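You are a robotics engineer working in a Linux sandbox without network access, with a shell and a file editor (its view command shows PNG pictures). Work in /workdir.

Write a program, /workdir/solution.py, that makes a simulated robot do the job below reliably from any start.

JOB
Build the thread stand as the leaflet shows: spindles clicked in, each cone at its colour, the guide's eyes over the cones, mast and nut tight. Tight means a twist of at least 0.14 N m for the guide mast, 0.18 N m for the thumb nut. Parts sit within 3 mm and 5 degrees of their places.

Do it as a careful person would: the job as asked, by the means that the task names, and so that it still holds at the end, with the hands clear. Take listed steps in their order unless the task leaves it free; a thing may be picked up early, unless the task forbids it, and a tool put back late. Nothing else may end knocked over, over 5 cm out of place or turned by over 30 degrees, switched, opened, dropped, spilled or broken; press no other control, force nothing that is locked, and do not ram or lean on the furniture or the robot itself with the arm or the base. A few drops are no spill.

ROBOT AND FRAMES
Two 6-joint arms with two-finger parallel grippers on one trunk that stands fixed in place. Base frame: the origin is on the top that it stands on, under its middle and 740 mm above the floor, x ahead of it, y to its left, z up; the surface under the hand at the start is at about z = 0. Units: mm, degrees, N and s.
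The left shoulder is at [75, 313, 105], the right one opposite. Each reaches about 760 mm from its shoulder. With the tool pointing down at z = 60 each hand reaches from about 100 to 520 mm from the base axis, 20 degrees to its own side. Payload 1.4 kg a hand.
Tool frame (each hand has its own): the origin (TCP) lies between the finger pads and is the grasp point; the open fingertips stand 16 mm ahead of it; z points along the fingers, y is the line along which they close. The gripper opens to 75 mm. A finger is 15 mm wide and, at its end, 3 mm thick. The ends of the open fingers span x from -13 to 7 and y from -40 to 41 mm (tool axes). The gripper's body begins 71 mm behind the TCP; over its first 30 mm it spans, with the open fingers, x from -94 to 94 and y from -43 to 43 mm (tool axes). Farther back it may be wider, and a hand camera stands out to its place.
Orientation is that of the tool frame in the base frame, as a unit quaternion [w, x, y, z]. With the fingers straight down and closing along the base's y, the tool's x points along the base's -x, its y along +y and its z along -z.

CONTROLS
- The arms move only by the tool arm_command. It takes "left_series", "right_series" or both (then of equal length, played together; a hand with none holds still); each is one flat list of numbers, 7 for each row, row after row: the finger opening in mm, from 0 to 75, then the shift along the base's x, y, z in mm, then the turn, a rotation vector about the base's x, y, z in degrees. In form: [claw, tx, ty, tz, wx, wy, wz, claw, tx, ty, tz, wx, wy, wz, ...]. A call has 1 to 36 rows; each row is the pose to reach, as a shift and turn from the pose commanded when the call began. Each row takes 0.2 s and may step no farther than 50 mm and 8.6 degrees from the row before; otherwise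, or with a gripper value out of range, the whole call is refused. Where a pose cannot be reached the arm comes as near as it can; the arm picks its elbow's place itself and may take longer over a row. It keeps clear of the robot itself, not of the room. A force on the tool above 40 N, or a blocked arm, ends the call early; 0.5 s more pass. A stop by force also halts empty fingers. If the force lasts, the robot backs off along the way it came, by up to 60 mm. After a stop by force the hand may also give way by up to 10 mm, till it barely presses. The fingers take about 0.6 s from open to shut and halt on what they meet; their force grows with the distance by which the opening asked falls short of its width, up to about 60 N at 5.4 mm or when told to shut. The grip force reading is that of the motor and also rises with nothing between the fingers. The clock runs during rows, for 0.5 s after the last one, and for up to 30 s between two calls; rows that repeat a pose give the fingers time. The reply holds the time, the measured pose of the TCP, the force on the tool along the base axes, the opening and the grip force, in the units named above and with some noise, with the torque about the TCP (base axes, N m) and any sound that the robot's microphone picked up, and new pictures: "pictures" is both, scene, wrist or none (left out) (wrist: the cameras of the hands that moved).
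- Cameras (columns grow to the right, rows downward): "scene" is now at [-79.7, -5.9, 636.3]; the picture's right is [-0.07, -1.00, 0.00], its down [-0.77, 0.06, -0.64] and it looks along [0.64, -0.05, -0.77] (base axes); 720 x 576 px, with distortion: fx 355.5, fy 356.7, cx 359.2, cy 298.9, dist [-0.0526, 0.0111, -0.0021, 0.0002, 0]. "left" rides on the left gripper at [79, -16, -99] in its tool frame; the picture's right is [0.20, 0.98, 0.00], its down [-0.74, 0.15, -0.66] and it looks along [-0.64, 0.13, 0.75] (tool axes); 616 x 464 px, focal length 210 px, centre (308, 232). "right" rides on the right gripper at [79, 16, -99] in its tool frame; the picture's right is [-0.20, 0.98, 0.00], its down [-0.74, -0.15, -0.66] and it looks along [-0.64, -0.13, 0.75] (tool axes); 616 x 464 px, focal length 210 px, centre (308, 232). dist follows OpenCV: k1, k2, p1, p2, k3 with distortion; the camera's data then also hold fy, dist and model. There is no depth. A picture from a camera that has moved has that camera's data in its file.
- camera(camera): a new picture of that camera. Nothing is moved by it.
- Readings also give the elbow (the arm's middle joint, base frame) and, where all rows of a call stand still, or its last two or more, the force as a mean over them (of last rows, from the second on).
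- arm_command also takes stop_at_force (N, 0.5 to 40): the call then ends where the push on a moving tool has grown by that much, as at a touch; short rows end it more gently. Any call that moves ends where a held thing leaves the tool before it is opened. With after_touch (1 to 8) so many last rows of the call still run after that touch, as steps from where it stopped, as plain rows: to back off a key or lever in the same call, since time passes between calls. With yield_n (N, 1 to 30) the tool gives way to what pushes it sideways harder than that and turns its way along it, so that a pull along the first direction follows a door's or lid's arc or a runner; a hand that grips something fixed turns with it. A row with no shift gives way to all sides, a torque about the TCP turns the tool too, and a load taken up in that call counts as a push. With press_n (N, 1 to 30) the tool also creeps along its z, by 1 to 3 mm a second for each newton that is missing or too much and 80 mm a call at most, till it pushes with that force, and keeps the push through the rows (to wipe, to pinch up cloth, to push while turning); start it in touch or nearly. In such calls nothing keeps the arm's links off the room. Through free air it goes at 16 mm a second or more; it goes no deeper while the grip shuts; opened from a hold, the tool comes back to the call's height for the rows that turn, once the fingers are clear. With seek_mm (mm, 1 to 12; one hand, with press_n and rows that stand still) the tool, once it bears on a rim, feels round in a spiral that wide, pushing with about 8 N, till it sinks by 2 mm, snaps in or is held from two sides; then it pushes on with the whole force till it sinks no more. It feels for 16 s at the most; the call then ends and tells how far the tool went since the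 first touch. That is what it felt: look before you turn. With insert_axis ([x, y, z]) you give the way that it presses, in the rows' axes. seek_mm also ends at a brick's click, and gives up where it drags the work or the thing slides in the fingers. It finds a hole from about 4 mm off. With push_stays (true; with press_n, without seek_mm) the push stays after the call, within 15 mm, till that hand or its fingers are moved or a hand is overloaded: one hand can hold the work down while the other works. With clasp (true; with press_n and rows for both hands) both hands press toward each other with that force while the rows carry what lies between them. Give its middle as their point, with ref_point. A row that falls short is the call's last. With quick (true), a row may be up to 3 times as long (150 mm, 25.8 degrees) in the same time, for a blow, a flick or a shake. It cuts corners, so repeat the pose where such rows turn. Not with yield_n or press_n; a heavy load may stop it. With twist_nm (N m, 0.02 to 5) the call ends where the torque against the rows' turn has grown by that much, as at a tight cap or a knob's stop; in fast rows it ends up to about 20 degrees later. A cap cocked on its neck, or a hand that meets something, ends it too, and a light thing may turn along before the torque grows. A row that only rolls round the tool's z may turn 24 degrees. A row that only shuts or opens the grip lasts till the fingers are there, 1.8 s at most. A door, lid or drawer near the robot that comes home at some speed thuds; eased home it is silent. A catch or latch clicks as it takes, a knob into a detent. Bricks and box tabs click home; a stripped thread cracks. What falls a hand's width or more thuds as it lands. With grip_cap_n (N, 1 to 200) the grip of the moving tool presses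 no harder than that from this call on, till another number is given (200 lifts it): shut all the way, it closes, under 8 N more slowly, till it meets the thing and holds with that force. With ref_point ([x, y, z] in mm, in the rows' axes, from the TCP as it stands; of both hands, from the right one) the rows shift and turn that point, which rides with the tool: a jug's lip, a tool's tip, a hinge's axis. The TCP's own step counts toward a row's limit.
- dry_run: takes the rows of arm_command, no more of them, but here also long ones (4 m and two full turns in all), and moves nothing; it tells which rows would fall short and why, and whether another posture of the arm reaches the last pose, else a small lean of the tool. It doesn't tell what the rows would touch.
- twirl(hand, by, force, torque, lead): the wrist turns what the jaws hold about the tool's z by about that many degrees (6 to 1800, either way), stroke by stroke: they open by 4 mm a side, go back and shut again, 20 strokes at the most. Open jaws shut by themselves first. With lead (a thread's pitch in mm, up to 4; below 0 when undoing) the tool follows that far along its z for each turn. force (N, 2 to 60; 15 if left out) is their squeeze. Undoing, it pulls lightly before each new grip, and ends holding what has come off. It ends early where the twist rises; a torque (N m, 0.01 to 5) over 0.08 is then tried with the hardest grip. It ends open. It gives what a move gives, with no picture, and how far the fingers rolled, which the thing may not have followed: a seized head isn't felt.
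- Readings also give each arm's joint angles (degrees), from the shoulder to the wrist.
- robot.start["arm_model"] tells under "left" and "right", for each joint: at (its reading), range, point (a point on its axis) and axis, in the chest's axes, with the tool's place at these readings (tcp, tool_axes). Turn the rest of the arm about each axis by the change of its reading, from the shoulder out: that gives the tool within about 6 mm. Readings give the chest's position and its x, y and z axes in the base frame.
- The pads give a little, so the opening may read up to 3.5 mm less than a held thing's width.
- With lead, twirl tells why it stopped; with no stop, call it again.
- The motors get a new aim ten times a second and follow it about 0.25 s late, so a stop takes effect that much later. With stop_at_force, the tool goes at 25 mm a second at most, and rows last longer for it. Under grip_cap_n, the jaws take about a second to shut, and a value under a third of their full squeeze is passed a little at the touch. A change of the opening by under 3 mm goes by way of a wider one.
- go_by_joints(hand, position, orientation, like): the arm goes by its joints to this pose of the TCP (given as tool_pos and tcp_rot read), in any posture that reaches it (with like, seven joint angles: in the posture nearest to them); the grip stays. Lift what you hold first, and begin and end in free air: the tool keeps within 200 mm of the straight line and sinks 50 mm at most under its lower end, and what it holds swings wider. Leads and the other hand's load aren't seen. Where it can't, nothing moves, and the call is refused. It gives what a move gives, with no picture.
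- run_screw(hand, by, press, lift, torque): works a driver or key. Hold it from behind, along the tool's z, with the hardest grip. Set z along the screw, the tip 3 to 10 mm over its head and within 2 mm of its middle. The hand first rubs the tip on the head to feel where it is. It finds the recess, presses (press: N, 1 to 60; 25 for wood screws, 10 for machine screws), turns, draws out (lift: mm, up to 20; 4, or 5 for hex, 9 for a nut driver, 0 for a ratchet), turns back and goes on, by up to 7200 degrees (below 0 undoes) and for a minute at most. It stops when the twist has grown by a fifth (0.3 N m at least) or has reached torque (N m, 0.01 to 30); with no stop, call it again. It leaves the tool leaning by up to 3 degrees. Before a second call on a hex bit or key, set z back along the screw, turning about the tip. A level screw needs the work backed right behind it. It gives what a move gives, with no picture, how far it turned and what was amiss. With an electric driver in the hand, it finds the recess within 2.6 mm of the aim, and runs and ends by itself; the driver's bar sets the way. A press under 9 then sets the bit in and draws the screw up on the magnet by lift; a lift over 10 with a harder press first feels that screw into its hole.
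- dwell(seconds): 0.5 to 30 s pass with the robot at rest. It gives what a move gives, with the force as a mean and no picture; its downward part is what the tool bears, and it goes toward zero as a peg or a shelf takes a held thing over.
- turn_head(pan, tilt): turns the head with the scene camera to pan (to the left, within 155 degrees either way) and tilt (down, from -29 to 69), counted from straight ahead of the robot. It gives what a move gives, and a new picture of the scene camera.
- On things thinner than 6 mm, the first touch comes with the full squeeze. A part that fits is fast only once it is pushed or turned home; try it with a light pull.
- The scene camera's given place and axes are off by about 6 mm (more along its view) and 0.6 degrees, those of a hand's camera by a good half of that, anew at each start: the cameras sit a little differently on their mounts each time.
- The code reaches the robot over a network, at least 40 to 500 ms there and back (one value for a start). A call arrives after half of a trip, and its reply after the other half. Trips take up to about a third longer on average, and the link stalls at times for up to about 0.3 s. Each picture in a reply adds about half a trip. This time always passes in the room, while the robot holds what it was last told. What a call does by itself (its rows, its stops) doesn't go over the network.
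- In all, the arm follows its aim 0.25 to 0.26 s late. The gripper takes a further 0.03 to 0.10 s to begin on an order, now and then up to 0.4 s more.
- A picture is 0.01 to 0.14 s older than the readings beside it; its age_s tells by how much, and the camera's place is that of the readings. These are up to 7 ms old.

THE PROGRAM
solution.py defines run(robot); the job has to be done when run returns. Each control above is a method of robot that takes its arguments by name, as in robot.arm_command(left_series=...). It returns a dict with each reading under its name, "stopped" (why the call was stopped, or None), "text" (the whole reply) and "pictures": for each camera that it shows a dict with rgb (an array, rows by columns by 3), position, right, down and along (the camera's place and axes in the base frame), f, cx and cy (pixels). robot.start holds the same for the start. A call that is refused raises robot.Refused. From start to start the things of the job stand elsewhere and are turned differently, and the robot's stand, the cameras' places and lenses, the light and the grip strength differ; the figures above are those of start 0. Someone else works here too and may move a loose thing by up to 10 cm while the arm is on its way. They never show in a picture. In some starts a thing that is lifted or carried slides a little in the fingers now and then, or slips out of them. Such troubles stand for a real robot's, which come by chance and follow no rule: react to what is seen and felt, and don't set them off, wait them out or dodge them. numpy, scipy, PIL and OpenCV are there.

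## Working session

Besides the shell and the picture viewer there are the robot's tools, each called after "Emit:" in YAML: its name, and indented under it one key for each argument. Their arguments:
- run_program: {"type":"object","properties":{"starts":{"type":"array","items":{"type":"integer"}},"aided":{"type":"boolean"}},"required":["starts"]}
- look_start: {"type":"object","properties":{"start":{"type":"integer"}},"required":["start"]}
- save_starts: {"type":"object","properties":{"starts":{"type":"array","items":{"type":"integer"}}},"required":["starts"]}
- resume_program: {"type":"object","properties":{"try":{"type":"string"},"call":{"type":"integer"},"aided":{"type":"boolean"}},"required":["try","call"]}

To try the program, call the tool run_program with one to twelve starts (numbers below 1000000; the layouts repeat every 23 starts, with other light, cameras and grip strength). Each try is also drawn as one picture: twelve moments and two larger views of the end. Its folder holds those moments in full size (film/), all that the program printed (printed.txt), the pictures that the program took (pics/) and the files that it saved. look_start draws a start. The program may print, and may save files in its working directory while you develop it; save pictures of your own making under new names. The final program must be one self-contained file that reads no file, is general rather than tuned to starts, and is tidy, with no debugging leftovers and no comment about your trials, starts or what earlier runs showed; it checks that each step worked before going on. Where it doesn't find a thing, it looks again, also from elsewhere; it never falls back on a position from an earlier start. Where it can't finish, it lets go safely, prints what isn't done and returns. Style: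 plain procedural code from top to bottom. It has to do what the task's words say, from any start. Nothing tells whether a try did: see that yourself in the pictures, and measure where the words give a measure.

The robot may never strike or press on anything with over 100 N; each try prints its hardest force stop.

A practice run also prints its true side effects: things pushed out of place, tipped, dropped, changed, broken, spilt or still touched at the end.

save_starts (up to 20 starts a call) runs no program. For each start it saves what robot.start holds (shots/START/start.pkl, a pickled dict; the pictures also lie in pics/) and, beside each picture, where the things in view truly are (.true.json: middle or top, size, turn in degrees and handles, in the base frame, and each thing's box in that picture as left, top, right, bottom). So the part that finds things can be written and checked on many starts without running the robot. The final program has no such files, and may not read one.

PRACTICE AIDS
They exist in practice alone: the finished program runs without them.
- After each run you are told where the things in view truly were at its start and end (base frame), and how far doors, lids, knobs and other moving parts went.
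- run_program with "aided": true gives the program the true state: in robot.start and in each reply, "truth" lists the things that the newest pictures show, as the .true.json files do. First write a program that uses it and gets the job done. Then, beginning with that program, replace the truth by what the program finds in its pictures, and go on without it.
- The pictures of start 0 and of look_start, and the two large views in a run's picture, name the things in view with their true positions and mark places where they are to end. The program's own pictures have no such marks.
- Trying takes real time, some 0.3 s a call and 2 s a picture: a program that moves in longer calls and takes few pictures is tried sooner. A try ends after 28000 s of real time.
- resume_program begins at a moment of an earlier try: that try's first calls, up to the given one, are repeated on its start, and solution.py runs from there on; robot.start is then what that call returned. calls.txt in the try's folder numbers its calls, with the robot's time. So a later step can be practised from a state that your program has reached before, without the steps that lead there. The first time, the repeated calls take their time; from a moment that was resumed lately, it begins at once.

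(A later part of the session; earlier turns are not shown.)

```bash
cd /workdir; wc -l src/*.py; ls dev; cat src/p7*.py
```

```text
   261 src/p1_model.py
   207 src/p2_belief.py
   389 src/p3_vision.py
   273 src/p4_search.py
   296 src/p5_motion.py
   177 src/p6_looking.py
   209 src/p7_planning.py
   423 src/p8_handling.py
   170 src/p9_job.py
  2405 total
OUT0.pkl
V0.pkl
an.py
an2.py
at.py
base0.py
build.sh
cal0.py
cal1.py
cal2.py
col.py
cones.py
cones2.py
crop.py
drop.py
e1.py
e2.py
e3.py
e_dry.py
ed.py
ex
f1.py
f2.py
f3.py
f4.py
f5.py
f6.py
fg.py
fr.py
g1.py
head.py
held.py
hs.py
hs1b.py
hs2.py
hs3.py
hs4.py
hs_18_104.pkl
hs_18_108.pkl
hs_18_112.pkl
hs_18_47.pkl
hs_18_53.pkl
hs_18_73.pkl
hs_18_79.pkl
hs_18_83.pkl
hs_18_85.pkl
ins.py
ins2.py
kp.py
lay.pkl
lg.sh
lib.py
ls_pics.py
mk1.txt
mk2.txt
mkex.py
nu.py
o1.txt
o2.txt
q.py
resid.py
resid.sh
resid2.py
rp.py
show.py
smoke.py
sn.py
snap_17_47.pkl
snap_17_48.pkl
snap_17_49.pkl
snap_17_52.pkl
snap_17_54.pkl
snap_17_55.pkl
snap_17_58.pkl
snap_17_59.pkl
snap_17_63.pkl
snap_17_65.pkl
snaps.py
t1.py
t10.py
t11.py
t2.py
t3.py
t4.py
t5.py
t6.py
t7.py
t8.py
t9.py
tm.py
tum0.py
wrap.py
x1.py
x2.py
x3.py
x4.py
# ------------------------------------------------------------------ choosing how to hold a part

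# For each kind: the (height, width) at which the fingers can hold it, the usual one first and the thinnest last;
# how deep they reach past its axis; how far they rise with it; and the tool's handiest tilt in degrees.
GRIPS = {
    "mast": dict(holds=[(155, 28), (110, 14), (60, 14), (184, 5)], depth=4, rise=60, tilt=45),
    "spindle": dict(holds=[(84, 12), (55, 12), (26, 12)], depth=6, rise=50, tilt=25),
    "pad": dict(holds=[(8, 56)], depth=0, rise=35, tilt=30),
    "adapter": dict(holds=[(9, 35), (25, 30)], depth=0, rise=50, tilt=30),
    "guide": dict(holds=[(10, 31.5)], depth=1, rise=35, tilt=35),
    "nut": dict(holds=[(18, 30)], depth=2, rise=40, tilt=45),
    **{colour: dict(holds=[(80, 44), (45, 49), (101, 25)], depth=4, rise=55, tilt=35) for colour in COLOURS},
}
RELEASE_LEANS_DEG = {"mast": [0, 91], "spindle": [90, 60], "pad": [0], "adapter": [0, 99, 120], "guide": [0, 70, 180],
                     "nut": [0, 90, 102], **{colour: [0, 94.5] for colour in COLOURS}}
SPINS = np.arange(0, 360, 15) * DEG
QUARTERS = np.arange(4) * np.pi / 2
NO_PLAN = dict(cost=np.inf)


def spun(pose, angle):
    return pose[0], pose[1] @ rot_z(angle)


def fallen(name):
    return lean(part_pose(name)) > 30 * DEG


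def grips_for(kind, all_round=False):
    """Poses of the tool in the frame of a part that it grips, each with what speaks against it.

    For a part that has fallen over they go all round it, at all its holds, and there are shallower ones.
    """
    usual, found = GRIPS[kind], []
    for rank, (height, _) in enumerate(usual["holds"] if all_round else usual["holds"][:1]):
        for tilt in range(-180, 180, 10 if rank else 5) if all_round else range(-40, 81, 10):
            for depth in {usual["depth"], 0} if all_round and kind in ("spindle", "nut") else [usual["depth"]]:
                for spin in (-15, 0, 15) if kind == "guide" else [0]:
                    axes = tool_axes(spin * DEG, tilt * DEG)
                    grip = height * UP - axes @ [1.5 - 0.7 * depth, 0, 11.5 - depth], axes
                    against = (min(((tilt - usual["tilt"]) / 30) ** 2, 5) + 8 * (kind in ("mast", "nut") and abs(tilt) > 70)
                               + 0.3 * (usual["depth"] - depth) + 15 * rank)
                    if gaps_to(placed(grip, BODY_BALLS), (FRUSTA[kind], []))[:-1].min() > 4:
                        found.append((grip, against))
    return found


def hold_of(kind, grip):
    """The height and width of a part where a grip holds it."""
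    height = (grip[0] + 9 * grip[1][:, 2])[2]
    return min(GRIPS[kind]["holds"], key=lambda hold: abs(hold[0] - height))


def opening_for(kind, grip, spare):
    return min(hold_of(kind, grip)[1] + spare, 75)


def stance_cost(hand, pose, opening, rise, world, leeway=0.0):
    """How awkward and tight a tool pose is, with the way straight up from it; infinite where it won't do even with some leeway.

    A pose at which a grip has failed before costs more.
    """
    palm = pose[0] - pose[1] @ TOOL - SHOULDER[hand]
    if norm(palm[:2]) < 60 or joint_margin(inverse(hand, pose)) < -8 * DEG:
        return np.inf
    stops = [joints_for(hand, raised(pose, height)) for height in (rise, 0)]
    margin = min(map(joint_margin, stops))
    if margin < (1.5 - 0.5 * leeway) * DEG or abs(stops[1][0]) > 115 * DEG:
        return np.inf
    balls = [arm_balls(hand, joints, opening) for joints in np.linspace(*stops, int(rise / 70) + 2)]
    body = gaps_to(np.vstack([group for groups in balls for group in groups[1:4]]), world)
    if body.min() < 4 - leeway:
        return np.inf
    body = np.r_[body, upper_arm_room(balls[-1][0], world), min(self_room(hand, joints, opening) for joints in stops)]
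    fingers = gaps_to(np.vstack([groups[4] for groups in balls]), world)
    if min(body.min() - 4, fingers.min() + 2, fingers[:len(world[0])].min() - 0.5) < -leeway:
        return np.inf
    failures = sum(norm(place - pose[0]) < 15 and norm(axes - pose[1]) < 0.5 for place, axes in ARMS[hand]["failed"])
    return (8 * np.exp(-body / 8).sum() + 4 * np.exp(-fingers[:len(world[0])] / 4).sum() + 3 * np.exp(-margin / (6 * DEG))
            + 0.4 * (stops[1][4] ** 2 + stops[1][5] ** 2) + 2 * np.exp((60 - norm(palm[:2])) / 15) + 2 * failures)


def best_spin(hand, pose, grip, spins, opening, rise, world, leeway=0.0, slant=0.15):
    """The cheapest stance at a part in this pose, of those spun round its axis in which the fingers close about level: cost and spin."""
    tools = [(chain(spun(pose, spin), grip), spin) for spin in spins]
    return min([(stance_cost(hand, tool, opening, rise, world, leeway) + 10 * abs(tool[1][2, 1]), spin) for tool, spin in tools
                if abs(tool[1][2, 1]) < slant and tool[1][2, 2] < 0.1], default=(np.inf, 0.0))


def seat_on(base, place, entry=0.0, stop=0.0, axes=np.eye(3)):
    """A place on the plate or, with None, the table. A part meets its pin or hole at the height entry and is let go at stop."""
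    return dict(base=base, pose=(np.array(place, float), axes), entry=entry, stop=stop, fast=False)


def seat_pose(seat, height=0.0, spin=0.0):
    return raised(spun(chain(frame_of(seat["base"]), seat["pose"]), spin), height)


def place_cost(hand, kind, grip, seat, world, leeway=0.0):
    """The cost of setting a part that is so gripped on a seat, and the spin that the part is to have there."""
    return best_spin(hand, seat_pose(seat, seat["stop"]), grip, QUARTERS if kind == "guide" and seat["base"] else SPINS,
                     opening_for(kind, grip, 14), max(seat["entry"] - seat["stop"] + 15, GRIPS[kind]["rise"] - 10), world, leeway)


def endings(kind, seat, grips, world):
    """For each hand and grip, the plan to set a part that is already so held on a seat."""
    return [dict(hand=hand, grip=grip, seat=seat,
                 cost=against * (1 if seat["base"] else 0.2) + place_cost(hand, kind, grip, seat, world)[0])
            for hand in SIDE for grip, against in grips]


def best_pick(name, pose, plans, world, best=NO_PLAN, cramped=False):
    """The cheapest of these plans once the part's being picked up at a pose is counted in, if it beats the best so far.

    Where it may be cramped, the fingers may also open less and close aslant.
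    """
    kind = PARTS[name]["kind"]
    for spare, against in ((22, 0), (10, 5))[:1 + cramped]:
        for plan in sorted(plans, key=lambda plan: plan["cost"]):
            if plan["cost"] + against < best["cost"]:
                opening = opening_for(kind, plan["grip"], spare)
                cost, spin = best_spin(plan["hand"], pose, plan["grip"], QUARTERS if kind == "guide" else SPINS,
                                       opening, GRIPS[kind]["rise"], world, slant=0.6 if cramped else 0.15)
                if plan["cost"] + cost + against < best["cost"]:
                    best = dict(plan, name=name, cost=plan["cost"] + cost + against, opening=opening,
                                grip=chain((np.zeros(3), rot_z(spin)), plan["grip"]))
    return best


def stopovers(name, leans_deg, *near):
    """Seats on the table for a part so leaning: for each way it may point, some roomy spots well apart, best near these points."""
    kind, world, found = PARTS[name]["kind"], surroundings(name), []
    balls = balls_along(0 * UP, 2 * MIDDLE[kind], norm(SKIN[kind][:, :2], axis=1).max(), 40)
    grid = np.mgrid[130:480:20, -440:560:20, 0:1].reshape(3, -1).T.astype(float)
    reach = np.min([norm((grid - SHOULDER[hand])[:, :2], axis=1) for hand in SIDE], 0)
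    detour = sum(norm(grid - point, axis=1) for point in near) + 3 * np.maximum(250 - reach, 0)
    for lean_deg in leans_deg:
        for yaw in range(0, 360, 60 if lean_deg % 180 else 360):
            (place, axes), spots = standing_on(kind, 0 * UP, rot_z(yaw * DEG) @ rot_y(lean_deg * DEG)), []
            room = np.array([gaps_to(placed((place + spot, axes), balls), world)[:-1].min() for spot in grid])
            rank = detour + 8 * np.maximum(70 - room, 0)
            for index in np.argsort(rank):
                if room[index] > 22 and len(spots) < (4 if lean_deg else 7) and all(norm(grid[index] - spot) > 100 for spot in spots):
                    spots.append(grid[index])
                    found.append((rank[index], seat_on(None, place + grid[index], axes=axes)))
    return [seat for _, seat in sorted(found, key=lambda entry: entry[0])]


def relay(name, seat, grips, world, best):
    """The first move of the cheapest way to a seat by up to three stopovers, if that beats the best plan so far."""
    kind, pose = PARTS[name]["kind"], part_pose(name)
    leans_deg = RELEASE_LEANS_DEG[kind][:None if fallen(name) or kind == "spindle" else 1]
    stops, onward = stopovers(name, leans_deg, pose[0], seat_pose(seat)[0]), endings(kind, seat, grips, world)
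    for count in range(3):
        if best["cost"] < 9 + 10 * count:
            break
        plans = onward
        for stop in stops:
            rest = resting(kind, stop["pose"])
            cost = best_pick(name, rest, plans, world, best)["cost"] + 4 + 10 * abs(lean(rest) - lean(stop["pose"]))
            if cost < best["cost"]:
                stop["endings"] = stop.get("endings") or endings(kind, stop, grips, world)
                onward = [dict(new, cost=new["cost"] + cost) if new["cost"] + cost < old["cost"] else old
                          for old, new in zip(onward, stop["endings"])]
        best = best_pick(name, pose, onward, world, best, name in LOST)
    return best


def next_move(names, seat, *ignored):
    """The plan for one of these like parts: straight to the seat, or first to a handier place or posture on the table."""
    kind, best = PARTS[names[0]]["kind"], NO_PLAN
    grips = grips_for(kind, any(map(fallen, names)))
    plans = endings(kind, seat, grips, surroundings(*names[:len(names) == 1], *ignored))
    for name in names:
        best = best_pick(name, part_pose(name), plans, surroundings(name, *ignored), best, name in LOST)
    for count, name in enumerate(names):
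        if best["cost"] > 9 + 6 * count:
            best = relay(name, seat, grips_for(kind, fallen(name) or kind == "spindle"), surroundings(name, *ignored), best)
    return best


def clearing_move(name, seat):
    """The plan to move aside a loose part that keeps the hands from this one."""
    loose = [other for other, part in PARTS.items() if part["kind"] in GRIPS and not part["holder"] and other != name]
    wish = next_move([name], seat, *loose)

    def hindrance(other, pose):
        return stance_cost(wish["hand"], chain(part_pose(name), wish["grip"]), wish["opening"], 50,
                           (np.vstack([frusta_at(PARTS[other]["kind"], pose), POSTS]), []))
    if loose and wish is not NO_PLAN:
        other = max(loose, key=lambda other: hindrance(other, part_pose(other)))
        for stop in sorted(stopovers(other, RESTING_LEANS_DEG[PARTS[other]["kind"]][:1], part_pose(other)[0]),
                           key=lambda stop: np.round(hindrance(other, stop["pose"]), 1)):
            plan = next_move([other], stop)
            if plan is not NO_PLAN:
                return plan
    return NO_PLAN


def hardest_first(seats):
    """Orders pairs of kind and seat so that the ones which their neighbours would hinder most come first."""
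    frusta, boxes = surroundings()

    def cost(kind, seat):
        world = np.vstack([frusta_at(other, seat_pose(place)) for other, place in seats if place is not seat] + [frusta]), boxes
        return min(plan["cost"] for plan in endings(kind, seat, grips_for(kind), world))
    return sorted(seats, key=lambda pair: -cost(*pair)) if len(seats) > 1 else seats
```

```bash
cd /workdir; cat src/p8*.py
```

```text
# ------------------------------------------------------------------ picking up

def miss_of(pose, goal):
    """The shift and turn from a pose to a goal."""
    return np.r_[goal[0] - pose[0], turn_vector(goal[1] @ pose[1].T)]


def height_over(name, seat):
    return (part_pose(name)[0] - seat_pose(seat)[0])[2]


def off_axis(name, seat):
    return norm((part_pose(name)[0] - seat_pose(seat)[0])[:2])


def aligned(name, seat, height):
    """The pose at a height over a seat that a part reaches with the least spin."""
    spin = heading(seat_pose(seat)[1].T @ part_pose(name)[1])
    return seat_pose(seat, height, spin - wrap(spin, np.pi / 2) * (name == "guide" and seat["base"] == "plate"))


def settle(hand, pose_of, goal, spread, tries=7):
    """Nudges the arm until a pose that rides with the tool is within a spread of its goal. Returns the distance left."""
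    allowed = np.diag(1 / spread)
    for count in range(tries):
        miss = miss_of(pose_of(), goal)
        dbg("   miss", miss[:3], miss[3:] / DEG)
        if norm(allowed @ miss) < 1 + 0.2 * max(count - 2, 0):
            break
        nudge(hand, pose_of()[0], miss, allowed)
    return norm(pose_of()[0] - goal[0])


def shift(hand, goal, speed, learn=True):
    follow(hand, straight(hand, goal, speed), learn)


def confirm(hand, name, reach, *also):
    """Looks whether a part is still where it was, and searches the same picture for those that are not."""
    holder, view = PARTS[name]["holder"], look(hand, *also, name, reach=reach)
    absent = [other for other, seen in view["seen"].items() if seen is False]
    gone = holder != "plate" and PARTS[name]["misses"] > (2 if holder == "rack" else 0)
    if gone:
        forget(name)
    find_missing(view, absent)
    if gone:
        EMPTY_SPOTS.append(LOST[name])
    if gone or set(also) & set(absent):
        raise Trouble(f"the {PART_KINDS[name]} is not where it was")


def grip_on(hand, name):
    return chain(invert(part_pose(name)), tool_pose(hand))


def shut_on(hand, name, force=200):
    set_grip(hand, 0, force)
    ARMS[hand]["width"] = ARMS[hand]["gap"] + 1.5
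    if abs(ARMS[hand]["width"] - hold_of(PART_KINDS[name], grip_on(hand, name))[1]) > 5:
        forget(name)
        raise Trouble(f"the fingers missed the {PART_KINDS[name]}")


def note_grasp(hand, name):
    """The part now rides with the hand, and the shut fingers have centred it between them."""
    height = hold_of(PART_KINDS[name], grip_on(hand, name))[0]

    def pinched():
        return chain(own_pose(name), (height * UP, np.eye(3)))
    hand_over(name, hand)
    doubt(name, about(pinched()[0] - own_pose(name)[0], np.r_[0.7, 2.5, 0.7, np.array([2, 1.2, 2]) * DEG]))
    rates, (place, axes) = sensitivity(pinched, [name]), pinched()
    rows = np.array([rates[1], np.cross(axes[:, 2], [0, 1, 0]) @ rates[3:]])
    information = np.diag(1 / np.array([0.3, 0.4 * DEG]) ** 2)
    fuse(rows, information, -information @ [place[1], axes[1, 2]])
    PARTS[name]["misses"] = 0


def grasp(plan):
    """Goes to a part, makes sure that it is there, and shuts the fingers on it."""
    hand, name = plan["hand"], plan["name"]
    kind, arm, rise = PARTS[name]["kind"], ARMS[hand], GRIPS[PARTS[name]["kind"]]["rise"]

    def aim(height=0.0):
        return raised(chain(part_pose(name), plan["grip"]), height)
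    arm["failed"].append(aim())
    park(OTHER[hand])
    arm["grip"] = plan["opening"]
    travel(hand, joints_for(hand, aim(rise)))
    confirm(hand, name, 280, *filter(None, [PARTS[name]["holder"]]))
    if stance_cost(hand, aim(), arm["grip"], 0, surroundings(name), 4) == np.inf:
        raise Trouble(f"something is in the way to the {kind}")
    if norm(miss_of(tool_pose(hand), aim())[:2]) > 8:
        shift(hand, aim(rise - 10), 0.3)
    shift(hand, aim(3), 0.3)
    confirm(hand, name, 0)
    if settle(hand, lambda: tool_pose(hand), aim(), pose_spread(1.2, 1.2, 1.5, 4)) > 5:
        raise Trouble(f"the fingers don't get to the {kind}")
    shut_on(hand, name)
    dbg("gap", arm["gap"], miss_of(tool_pose(hand), aim())[:3])
    arm["failed"].pop()
    note_grasp(hand, name)


def see_hold(hand, *also):
    """Sees how the held part lies in the fingers, which may have closed in on its thin top. Returns the view."""
    name, arm = held_by(hand), ARMS[hand]
    height, width = GRIPS[PART_KINDS[name]]["holds"][-1]
    before = own_pose(name)  # dbg
    if width < 0.7 * arm["width"] and abs(arm["gap"] + 1 - width) < 3:
        arm["width"], axes = width, own_pose(name)[1]
        set_part(name, PART_KINDS[name], (11 * UP - height * axes[:, 2], axes), pose_spread(2, 3, 3, 3), hand, height)
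    view = look(hand, name, *also, reach=0)
    if not view["seen"][name]:
        measure(view, name, 0.55, 3.5 * looseness(name))
    dbg("  held", ARMS[hand]["gap"], PARTS[name]["misses"], miss_of(before, own_pose(name)) / np.r_[1, 1, 1, DEG, DEG, DEG])
    return view


def check_hold(hand, *also):
    """Makes sure that the part is still well in the fingers. Returns the view."""
    name, view = held_by(hand), see_hold(hand, *also)
    if ARMS[hand]["gap"] + 1.5 < 0.7 * ARMS[hand]["width"]:
        raise Trouble(f"the {PART_KINDS[name]} has slipped")
    if PARTS[name]["misses"] > 2:
        raise Trouble(f"the {PART_KINDS[name]} has shifted in the fingers")
    if view["seen"].get("plate") is False:
        raise Trouble("the base plate is not where it was")
    return view


def draw_out(hand, name):
    """Draws a gripped spindle straight out of its hole, and makes sure that the rack stays behind."""
    hole, rack = seat_on("rack", RACK_HOLES[name] - PIN * UP), part_pose("rack")
    dbg("  draw", lean(part_pose(name)) / DEG, miss_of(part_pose(name), aligned(name, hole, 0))[:3])
    if lean(part_pose(name)) > 1.2 * DEG:
        settle(hand, lambda: part_pose(name), aligned(name, hole, 1), pose_spread(1.2, 3, 0.9, 10), 3)
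    start = tool_pose(hand)
    shift(hand, raised(start, 26), 0.15)
    view = check_hold(hand)
    if measure(view, "rack") is False:
        measure(view, "rack", 0.7, about(rack[1] @ RACK_HOLES[name], pose_spread(3, 15, 4, 2)))
    dbg("  rack", view["fits"].get("rack") if "fits" in view else None)
    PARTS["rack"]["misses"] = 0
    dbg("  drawn", height_over(name, hole), miss_of(rack, part_pose("rack")) / np.r_[1, 1, 1, DEG, DEG, DEG], PARTS["rack"]["misses"])
    if height_over(name, hole) < PIN and seat_pose(hole, PIN)[0][2] > RACK_TOP + 8:
        shift(hand, start, 0.15)
        hand_over(name, "rack")
        note_found("rack", rack, [])
        raise Trouble("the rack came up with the spindle")


def pick(plan):
    hand, name = plan["hand"], plan["name"]
    from_rack = name in racked()
    grasp(plan)
    if from_rack:
        draw_out(hand, name)
    else:
        shift(hand, raised(tool_pose(hand), GRIPS[PARTS[name]["kind"]]["rise"]), 0.3)
        check_hold(hand)


# ------------------------------------------------------------------ setting down

PLAY = {"mast": 1.4, "spindle": 1.5, "pad": 1.6, "adapter": 1.6, "guide": 1.0, "nut": 1.2, **{colour: 3.5 for colour in COLOURS}}
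# Where a hole may truly be from where it is seen: along the line of sight, a camera tells that less well than across it.
SIGHT_ERRORS = np.vstack([np.zeros(3), SAMPLES[:300, :3], -SAMPLES[:300, :3]]) * [2.1, 0.7, 0]


def clicked():
    return "snap" in ROBOT["heard"] or "click" in ROBOT["heard"]


def carrying(hand, goal):
    """The tool's pose that brings the held part to a pose."""
    return chain(goal, invert(own_pose(held_by(hand))))


def occupant(kind, seat):
    """The part of this kind that is already on the seat's pin or in its hole, if any."""
    for name, part in PARTS.items():
        started = part["holder"] in SIDE and height_over(name, seat) < seat["entry"] - 2.5
        if part["kind"] == kind and off_axis(name, seat) < 12 and (started or part["holder"] == "plate"):
            return name
    return None


def bring_over(hand, name, seat):
    """Carries the held part over its seat. Returns the spin that it is to have there."""
    cost, spin = place_cost(hand, PARTS[name]["kind"], invert(own_pose(name)), seat, surroundings(name), 3)
    if cost == np.inf:
        raise Trouble(f"the {PARTS[name]['kind']} is held so that it can't be set in place")
    travel(hand, joints_for(hand, carrying(hand, seat_pose(seat, seat["entry"] + 15, spin))))
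    return spin


def mouth_of(seat, spin, stack):
    """The pose in which a part meets its hole, or the tip of the pin that stands among the parts of this stack."""
    place, axes = seat_pose(seat, seat["entry"], spin)
    for foot, pin in (part_pose(name) for name in stack if PARTS[name]["kind"] in ("mast", "spindle")):
        place = foot + pin[:, 2] * (place - foot)[2]
    return place, axes


def try_entry(hand, name, goal, stack):
    """Pushes the held part gently down from a pose at the mouth of its seat, and tells whether it has gone in."""
    enough, play = 3.7 if name == "nut" else 5.2, PLAY[PART_KINDS[name]]
    for push in (8, 11) if name == "mast" else (8, 11, 14):
        shift(hand, carrying(hand, raised(goal, -push)), 0.08, learn=False)
        miss = miss_of(part_pose(name), goal)
        dbg("  lowered", -miss[:3], ARMS[hand]["force"])
        if miss[2] > enough:
            check_hold(hand, "plate", *stack)
            miss = miss_of(part_pose(name), goal)
            dbg("  seen at", -miss[:3], lean(part_pose(name)) / DEG)
            if miss[2] > enough - 0.8 and norm(miss[:2]) < 3.5 + play:
                return True
        if miss[2] < (3 if norm(miss[:2]) > 1 + play else 1.5):
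            break
    return False


def insert(hand, name, seat):
    """Brings the held part to its seat and starts it in the hole or on the pin.

    Each time that it stays on the rim, that spot becomes unlikely, and the likeliest one left is tried,
    allowing for how the arm drifts on its way down.
    """
    kind, spin, odds, drift = PARTS[name]["kind"], bring_over(hand, name, seat), np.ones(len(SIGHT_ERRORS)), np.zeros(3)
    aims = SIGHT_ERRORS @ rot_z(facing(tool_pose(hand))).T
    spread = (pose_spread(0.6, 2.5, 1.5, 1.5) if kind == "guide" else pose_spread(2.2, 6, 4, 20) if kind in COLOURS else
              pose_spread(0.9, 3, 2, 10) if kind in ("pad", "adapter") else pose_spread(0.6, 2.5, 1, 10))
    stack = [other for other, part in PARTS.items() if part["holder"] == "plate" and off_axis(other, seat) < 10]
    check_hold(hand, "plate", *stack)
    for attempt in range(12):
        chances = np.exp(-(norm(aims - aims[:, None], axis=2) / PLAY[kind]) ** 2) @ odds
        aim = aims[np.argmax(chances) if attempt else 0] - drift, np.eye(3)
        shift(hand, carrying(hand, raised(chain(aim, mouth_of(seat, spin, stack)), 4)), 0.2)
        check_hold(hand, "plate", *stack)
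        goal = chain(aim, mouth_of(seat, spin, stack))
        dbg("  aim", aim[0][:2], (mouth_of(seat, spin, stack)[0] - seat_pose(seat)[0])[:2])
        settle(hand, lambda: part_pose(name), raised(goal, 3), spread)
        if try_entry(hand, name, goal, stack) or (kind == "spindle" and clicked()):
            return
        tried = (part_pose(name)[0] - mouth_of(seat, spin, stack)[0]) * [1, 1, 0]
        odds *= 1 - 0.8 * np.exp(-(norm(aims - tried, axis=1) / PLAY[kind]) ** 4)
        drift += 0.6 * (np.clip(tried - aim[0], -3.5, 3.5) - drift)
    shift(hand, raised(tool_pose(hand), 15), 0.2)
    raise Trouble(f"the {kind} does not go on")


def withdraw(hand, height):
    joints = ARMS[hand]["joints"]
    follow(hand, paced(hand, [lifted(hand, joints, part) for part in np.linspace(0, height, 6)], 0.4))


def let_go(hand, kind):
    """Opens the fingers and draws them up, clear of a part of this kind."""
    set_grip(hand, max(min(ARMS[hand]["width"] + 18, 75), ARMS[hand]["grip"]))
    withdraw(hand, GRIPS[kind]["rise"])


def set_down(hand, name, seat):
    """Sets the held part on the table. A guide that is stood on its edge to be turned over slides down off the fingers."""
    kind = PARTS[name]["kind"]
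    bring_over(hand, name, seat)
    see_hold(hand)
    shift(hand, carrying(hand, aligned(name, seat, 5)), 0.2)
    settle(hand, lambda: part_pose(name), aligned(name, seat, 5), pose_spread(5, 2, 1.5, 10))
    shift(hand, carrying(hand, aligned(name, seat, -3)), 0.08, learn=False)
    relax(hand)
    on_edge = kind == "guide" and np.sin(lean(part_pose(name))) > 0.5
    set_part(name, kind, resting(kind, part_pose(name)), pose_spread(4, 0.1, 0.1, 3), pivot=MIDDLE[kind][2])
    if on_edge:
        set_grip(hand, 75)
        shift(hand, chain(tool_pose(hand), (-80 * UP, np.eye(3))), 0.25)
    let_go(hand, kind)
    confirm(hand, name, 220)


# ------------------------------------------------------------------ fastening

FIRM_TWIST = 0.42


def press(hand, point, force):
    """Presses straight down at a point for a moment."""
    joints = ARMS[hand]["joints"]
    way = np.linalg.solve(jacobian(hand, joints, point), np.r_[-UP, 0, 0, 0])
    rest, push = joints + leads(hand, joints, way), pushing(hand, joints, point, -force * UP)
    play(hand, [rest + share * push for share in (0.2, 0.4, 0.6, 0.8, 1, 1)])
    dbg("  press", force, ARMS[hand]["force"], miss_of(pose_at(hand, joints), tool_pose(hand))[:3])
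    relax(hand)


def click_in(hand, name, seat):
    """Presses a spindle, harder and harder, until it is heard to click."""
    shift(hand, carrying(hand, aligned(name, seat, 0)), 0.08, learn=False)
    for force in (6, 9, 13, 18):
        press(hand, part_pose(name)[0], force)
        if clicked():
            seat["fast"] = True
            hand_over(name, "plate")
            let_go(hand, "spindle")
            return
        check_hold(hand, "plate")
        if height_over(name, seat) > PIN - 4:
            break
    shift(hand, raised(tool_pose(hand), PIN + 2), 0.1, learn=False)
    raise Trouble("the spindle does not click in")


def slide_on(hand, name, seat):
    """Takes a part down its pin, as far as there is room for the hand, and lets it go well centred."""
    shift(hand, carrying(hand, aligned(name, seat, max(seat["stop"] - 2, 3))), 0.17, learn=False)
    if not seat["stop"]:
        check_hold(hand, "plate")
        spread = pose_spread(1.5, 1.5, 2, 0.6) if name == "guide" else pose_spread(0.9, 1.5, 1.5, 10)
        settle(hand, lambda: part_pose(name), aligned(name, seat, 2), spread, 5)
    dbg("  down", miss_of(seat_pose(seat, seat["stop"]), part_pose(name))[:3], ARMS[hand]["force"])
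    hand_over(name, "plate")
    let_go(hand, PARTS[name]["kind"])


def twist(hand, point, torque):
    """Twists the gripped part steadily clockwise for a moment. Returns the twist with which it resists."""
    joints = ARMS[hand]["joints"]
    way = np.linalg.solve(jacobian(hand, joints, point), np.r_[0, 0, 0, -UP])
    rest, push = joints + leads(hand, joints, way), pushing(hand, joints, point, 0 * UP, -torque * UP)
    play(hand, [rest + 0.8 * push] + [rest + push] * 3)
    dbg("  twist", torque, ARMS[hand]["torque"], ARMS[hand]["force"], miss_of(pose_at(hand, joints), tool_pose(hand))[5] / DEG, ARMS[hand]["gap"])
    return ARMS[hand]["torque"][2]


def screw_on(hand, name, seat):
    """Turns a part down its thread, stroke by stroke, until it stands firm against a twist well above the one asked for."""
    kind = PARTS[name]["kind"]
    shift(hand, carrying(hand, aligned(name, seat, max(height_over(name, seat) - 6, 0))), 0.08, learn=False)
    head = GRIPS[kind]["holds"][0]
    if lean(tool_pose(hand)) < 115 * DEG or hold_of(kind, grip_on(hand, name)) != head:
        raise Trouble(f"the {kind} needs another grip to be screwed")
    grip, middle = invert(own_pose(name)), bearing(hand, seat_pose(seat)[0])
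    grip = chain((np.zeros(3), rot_z(-facing(grip))), grip)
    set_part(name, kind, raised(seat["pose"], height_over(name, seat)), pose_spread(0.2, 1.5, 0.2, 0), "plate")

    def joints_at(angle):
        return joints_for(hand, chain((part_pose(name)[0], rot_z(angle)), grip))

    def angle_now():
        return middle + wrap(facing(tool_pose(hand)) - middle)

    def arc(end, speed):
        return paced(hand, [joints_at(angle) for angle in np.linspace(angle_now(), end, 30)], speed)

    def end_of_arc(step):
        angle, world = middle, surroundings(name)
        while abs(angle - middle) < 80 * DEG and joint_margin(joints_at(angle + step)) > 5 * DEG and stance_cost(
                hand, pose_at(hand, joints_at(angle + step)), head[1] + 24, 0, world) < 9:
            angle += step
        return angle

    def tighten():
        set_grip(hand, 0)
        felt = [twist(hand, part_pose(name)[0], 0.5)]
        while felt[-1] < FIRM_TWIST and angle_now() > last and len(felt) < 25 and (len(felt) < 3 or np.mean(felt[-3:]) > 0.14):
            felt.append(twist(hand, part_pose(name)[0], 0.7))
        relax(hand)
        return felt[-1] >= FIRM_TWIST or (len(felt) == 25 and np.mean(felt[-10:]) > 0.75 * FIRM_TWIST)
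    first, last, stops = end_of_arc(2 * DEG), end_of_arc(-2 * DEG), 0
    dbg("screw", height_over(name, seat), first / DEG, last / DEG)
    for stroke in range(45):
        shut_on(hand, name, 30)
        place, path = part_pose(name)[0], arc(last, 0.6 if height_over(name, seat) < 1.8 else 0.9)
        commands = [command + pushing(hand, joints, place, -2 * UP) for command, joints in zip(led(hand, path), path)]
        stopped = play(hand, commands + [commands[-1], path[-1] + ARMS[hand]["ease"]], twist_nm=0.25)["stopped"]
        dbg("  stroke", stroke, ARMS[hand]["torque"], miss_of(seat_pose(seat), chain(tool_pose(hand), invert(grip)))[:3], ARMS[hand]["gap"])
        stops = stops + 1 if stopped else 0
        tight = stopped and tighten()
        set_grip(hand, head[1] + 18)
        doubt(name, about(0 * UP, pose_spread(0, 0.7, 0, 0)))
        if stopped or stroke % 2 == 0:
            look(hand, *(["mast", "guide"] if kind == "nut" else []), name, "plate", reach=0)
            dbg("  height", height_over(name, seat), wrap(heading(own_pose("guide")[1]), np.pi / 2) / DEG if kind == "nut" else "")
        if tight and height_over(name, seat) < 2:
            seat["fast"] = True
            withdraw(hand, GRIPS[kind]["rise"])
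            return
        if stops > 5:
            raise Trouble(f"the {kind} jams before it is down")
        follow(hand, arc(first, 1))
    raise Trouble(f"the {kind} does not get tight")


def sits_well(name, seat, limit):
    """Whether a part on the plate is within so many millimetres of its place, and the guide's eyes as well."""
    kind, pose = PARTS[name]["kind"], own_pose(name)
    miss = middle_of(kind, pose) - middle_of(kind, seat["pose"])
    askew = abs(wrap(heading(pose[1]), np.pi / 2)) * norm(HOLES[0]) * (name == "guide")
    return max(norm(miss[:2]), abs(miss[2]) - 0.7, askew) < limit and lean(pose) < 3.5 * DEG


def inspect(name, seat, hand=None):
    """Sees how a part sits on its pin or in its hole, and from other sides too where in doubt or, as a cone does, it has much play.

    Each view votes on whether it is there at all, and so does a hand that has just let go of it.
    """
    kind, votes = PART_KINDS[name], int(hand is not None)
    spread = (pose_spread(0.2, 2, 0.4, 0) if kind in ("mast", "spindle", "nut") else
              pose_spread(2 if kind in COLOURS else 0.6, 3, 1, 3))
    set_part(name, kind, spun(seat["pose"], heading(own_pose(name)[1]) if name in PARTS else 0), spread, "plate")
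    for aside in (0, 40, -40):
        view = (look(hand, "plate", name, reach=220) if hand and not aside else
                look_at(middle_of(kind, seat_pose(seat)), aside, 70, "plate", name))
        seen = view and (view["seen"][name] or measure(view, name, 0.6, about(0 * UP, pose_spread(1, seat["entry"] / 3, 4, 12))))
        votes += {True: 1, None: 0, False: -1}[seen]
        dbg("PLACED", name, votes, own_pose(name)[0] - seat["pose"][0], lean(own_pose(name)) / DEG, wrap(heading(own_pose(name)[1]), np.pi / 2) / DEG)
        if votes > 1 and sits_well(name, seat, 1.8) and kind not in COLOURS:
            return
    if votes < 1 and not seat["fast"]:
        forget(name)
```

```bash
cd /workdir; cat src/p9*.py
```

```text
# ------------------------------------------------------------------ the job

STEPS = ("mast", "spindles", "felt pads", "adapters", "cones", "guide", "thumb nut")


def available(kind):
    """The parts of a kind that are at hand, after a search for any that are missing and a close look at any in doubt."""
    names = [name for name in PART_KINDS if PART_KINDS[name] == kind and PARTS.get(name, {}).get("holder") != "plate"]
    for _ in range(4):
        wanted = set(names + ["rack"] * (kind == "spindle")) & set(missing())
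        if wanted or PARTS["plate"]["misses"]:
            survey()
            seek(sorted(wanted))
        unsure = [name for name, part in PARTS.items() if part["unsure"]]
        for name in unsure:
            examine(name)
        if all(name in PARTS for name in unsure):
            break
    return [name for name in names if name in PARTS and not {name, PARTS[name]["holder"]} & set(missing())]


def fetch(kind, seat):
    """Gets a part of this kind into a hand so that it can be set on the seat, if need be by way of handier places."""
    glance()
    for _ in range(6):
        names, plan = available(kind), NO_PLAN
        strays = [name for name in names if name in LOST or fallen(name)]
        for choice in (strays, [name for name in names if name not in strays]):
            if choice and plan is NO_PLAN:
                plan = next_move(choice, seat)
        if names and plan is NO_PLAN:
            plan = clearing_move(names[0], seat)
        if plan is NO_PLAN:
            raise Trouble(f"there is no way to get hold of the {kind}" if names else f"no {kind} is to be found")
        dbg("PLAN", plan["name"], plan["hand"], plan["cost"], np.arctan2(-plan["grip"][1][2, 0], -plan["grip"][1][2, 2]) / DEG, part_pose(plan["name"])[0], plan["seat"]["pose"][0])
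        pick(plan)
        if plan["seat"] is seat:
            return
        set_down(plan["hand"], plan["name"], plan["seat"])
    raise Trouble(f"the {kind} can't be brought to its place")


def regrasp(name, seat):
    """Takes hold again of a part that is on its seat's pin or in its hole."""
    kind, world = PARTS[name]["kind"], surroundings(name)
    plan = best_pick(name, part_pose(name), endings(kind, dict(seat, entry=0), grips_for(kind), world), world)
    if plan is NO_PLAN:
        raise Trouble(f"there is no way to get hold of the {kind} again")
    dbg("REGRASP", name, plan["hand"], plan["cost"])
    grasp(plan)


def put_aside(hand, name):
    """Sets the held part down nearby, in the first posture that the grip on it allows."""
    kind, grip, world = PARTS[name]["kind"], invert(own_pose(name)), surroundings(name)
    for lean_deg in RELEASE_LEANS_DEG[kind] + [lean(part_pose(name)) / DEG]:
        for stop in stopovers(name, [lean_deg], part_pose(name)[0]):
            if place_cost(hand, kind, grip, stop, world)[0] < 20:
                set_down(hand, name, stop)
                PARTS[name]["unsure"] = name in LOST
                return
    raise Trouble(f"there is no place to set the {kind} down")


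def free_hands(kind, seat, keep=False):
    """Lets go of all after a step has gone wrong; only with keep, a part that is still well held stays in its hand."""
    for hand, arm in ARMS.items():
        name = held_by(hand)
        if name:
            set_grip(hand, 0)
        if name and name == occupant(kind, seat):
            hand_over(name, "plate")
        elif name and arm["gap"] < 3:
            forget(name)
            snap(hand), snap("scene")  # dbg
        elif name and (not keep or arm["gap"] + 1.5 < 0.7 * arm["width"]):
            put_aside(hand, name)
        if not held_by(hand) and not parked(hand):
            let_go(hand, kind)


def recover(kind, seat, keep):
    """Frees the hands and looks where everything is. A part that was lost at its seat may have dropped into place."""
    free_hands(kind, seat, keep)
    if not any(map(held_by, SIDE)):
        glance()
        name = occupant(kind, seat) or next((name for name, spot in LOST.items() if name not in PARTS and PART_KINDS[name] == kind
                                             and norm((spot - seat_pose(seat)[0])[:2]) < 30), None)
        if name and not PARTS["plate"]["misses"]:
            inspect(name, seat)
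        survey()


def install(kind, seat, fasten):
    """Puts a part of this kind in its place unless one sits well there, and tries again after anything that goes wrong."""
    troubles = []
    for attempt in range(12):
        keep_state(f"{kind} {seat['pose'][0]}")
        try:
            if attempt - 1 in troubles:
                recover(kind, seat, keep=len(troubles) % 2)
            name = occupant(kind, seat)
            if name and (seat["fast"] or fasten is slide_on) and sits_well(name, seat, min(2 + 0.15 * attempt, 3)):
                return
            if name:
                regrasp(name, seat)
            elif not any(map(held_by, SIDE)):
                fetch(kind, seat)
                ROBOT["heard"] = ""
            hand = next(filter(held_by, SIDE))
            if not name:
                name = held_by(hand)
                insert(hand, name, seat)
            fasten(hand, name, seat)
            inspect(name, seat, hand)
        except Trouble as trouble:
            print(f"Trying again, as {trouble}.")
            dbg("TROUBLE", trouble)
            troubles.append(attempt)
    persist(free_hands, kind, seat)
    raise Trouble(f"the {kind} could not be put in its place")


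def persist(action, *arguments):
    """Does something, and begins it anew a few times if it goes wrong."""
    for _ in range(3):
        try:
            return action(*arguments)
        except Trouble as trouble:
            print(f"Trying again, as {trouble}.")
            dbg("TROUBLE", trouble)
    return action(*arguments)


def leaflet():
    """For each of STEPS, the kinds of its parts with their seats, and the way to fasten them."""
    return [([("mast", seat_on("plate", 0 * UP, 13))], screw_on),
            ([("spindle", seat_on("plate", hole - PIN * UP, PIN)) for hole in HOLES], click_in),
            ([("pad", seat_on("plate", hole, 95, 32)) for hole in HOLES], slide_on),
            ([("adapter", seat_on("plate", hole + 10 * UP, 85, 22)) for hole in HOLES], slide_on),
            ([(colour, seat_on("plate", hole + 10 * UP, 85)) for colour, hole in zip(PARTS["plate"]["colours"], HOLES)], slide_on),
            ([("guide", seat_on("plate", 165 * UP, 26))], slide_on),
            ([("nut", seat_on("plate", 181 * UP, 10))], screw_on)]


def run(robot):
    start_belief()
    start_arms(robot)
    undone = list(STEPS)
    try:
        for hand in SIDE:
            persist(park_high, hand)
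        persist(survey)
        for hand in SIDE:
            persist(calibrate, hand)
        dbg("missing", missing())
        persist(seek, [name for name in missing() if name not in PARTS])
        for seats, fasten in leaflet():
            for kind, seat in hardest_first(seats) + seats:
                install(kind, seat, fasten)
            print(f"Done: {undone.pop(0)}.")
    except Trouble as trouble:
        print(f"Stopped, as {trouble}. Not done: {', '.join(undone)}.")
    try:
        for hand in SIDE:
            if not held_by(hand):
                persist(park, hand)
    except Trouble as trouble:
        print(f"An arm is not parked, as {trouble}.")
    look("scene")  # dbg
```

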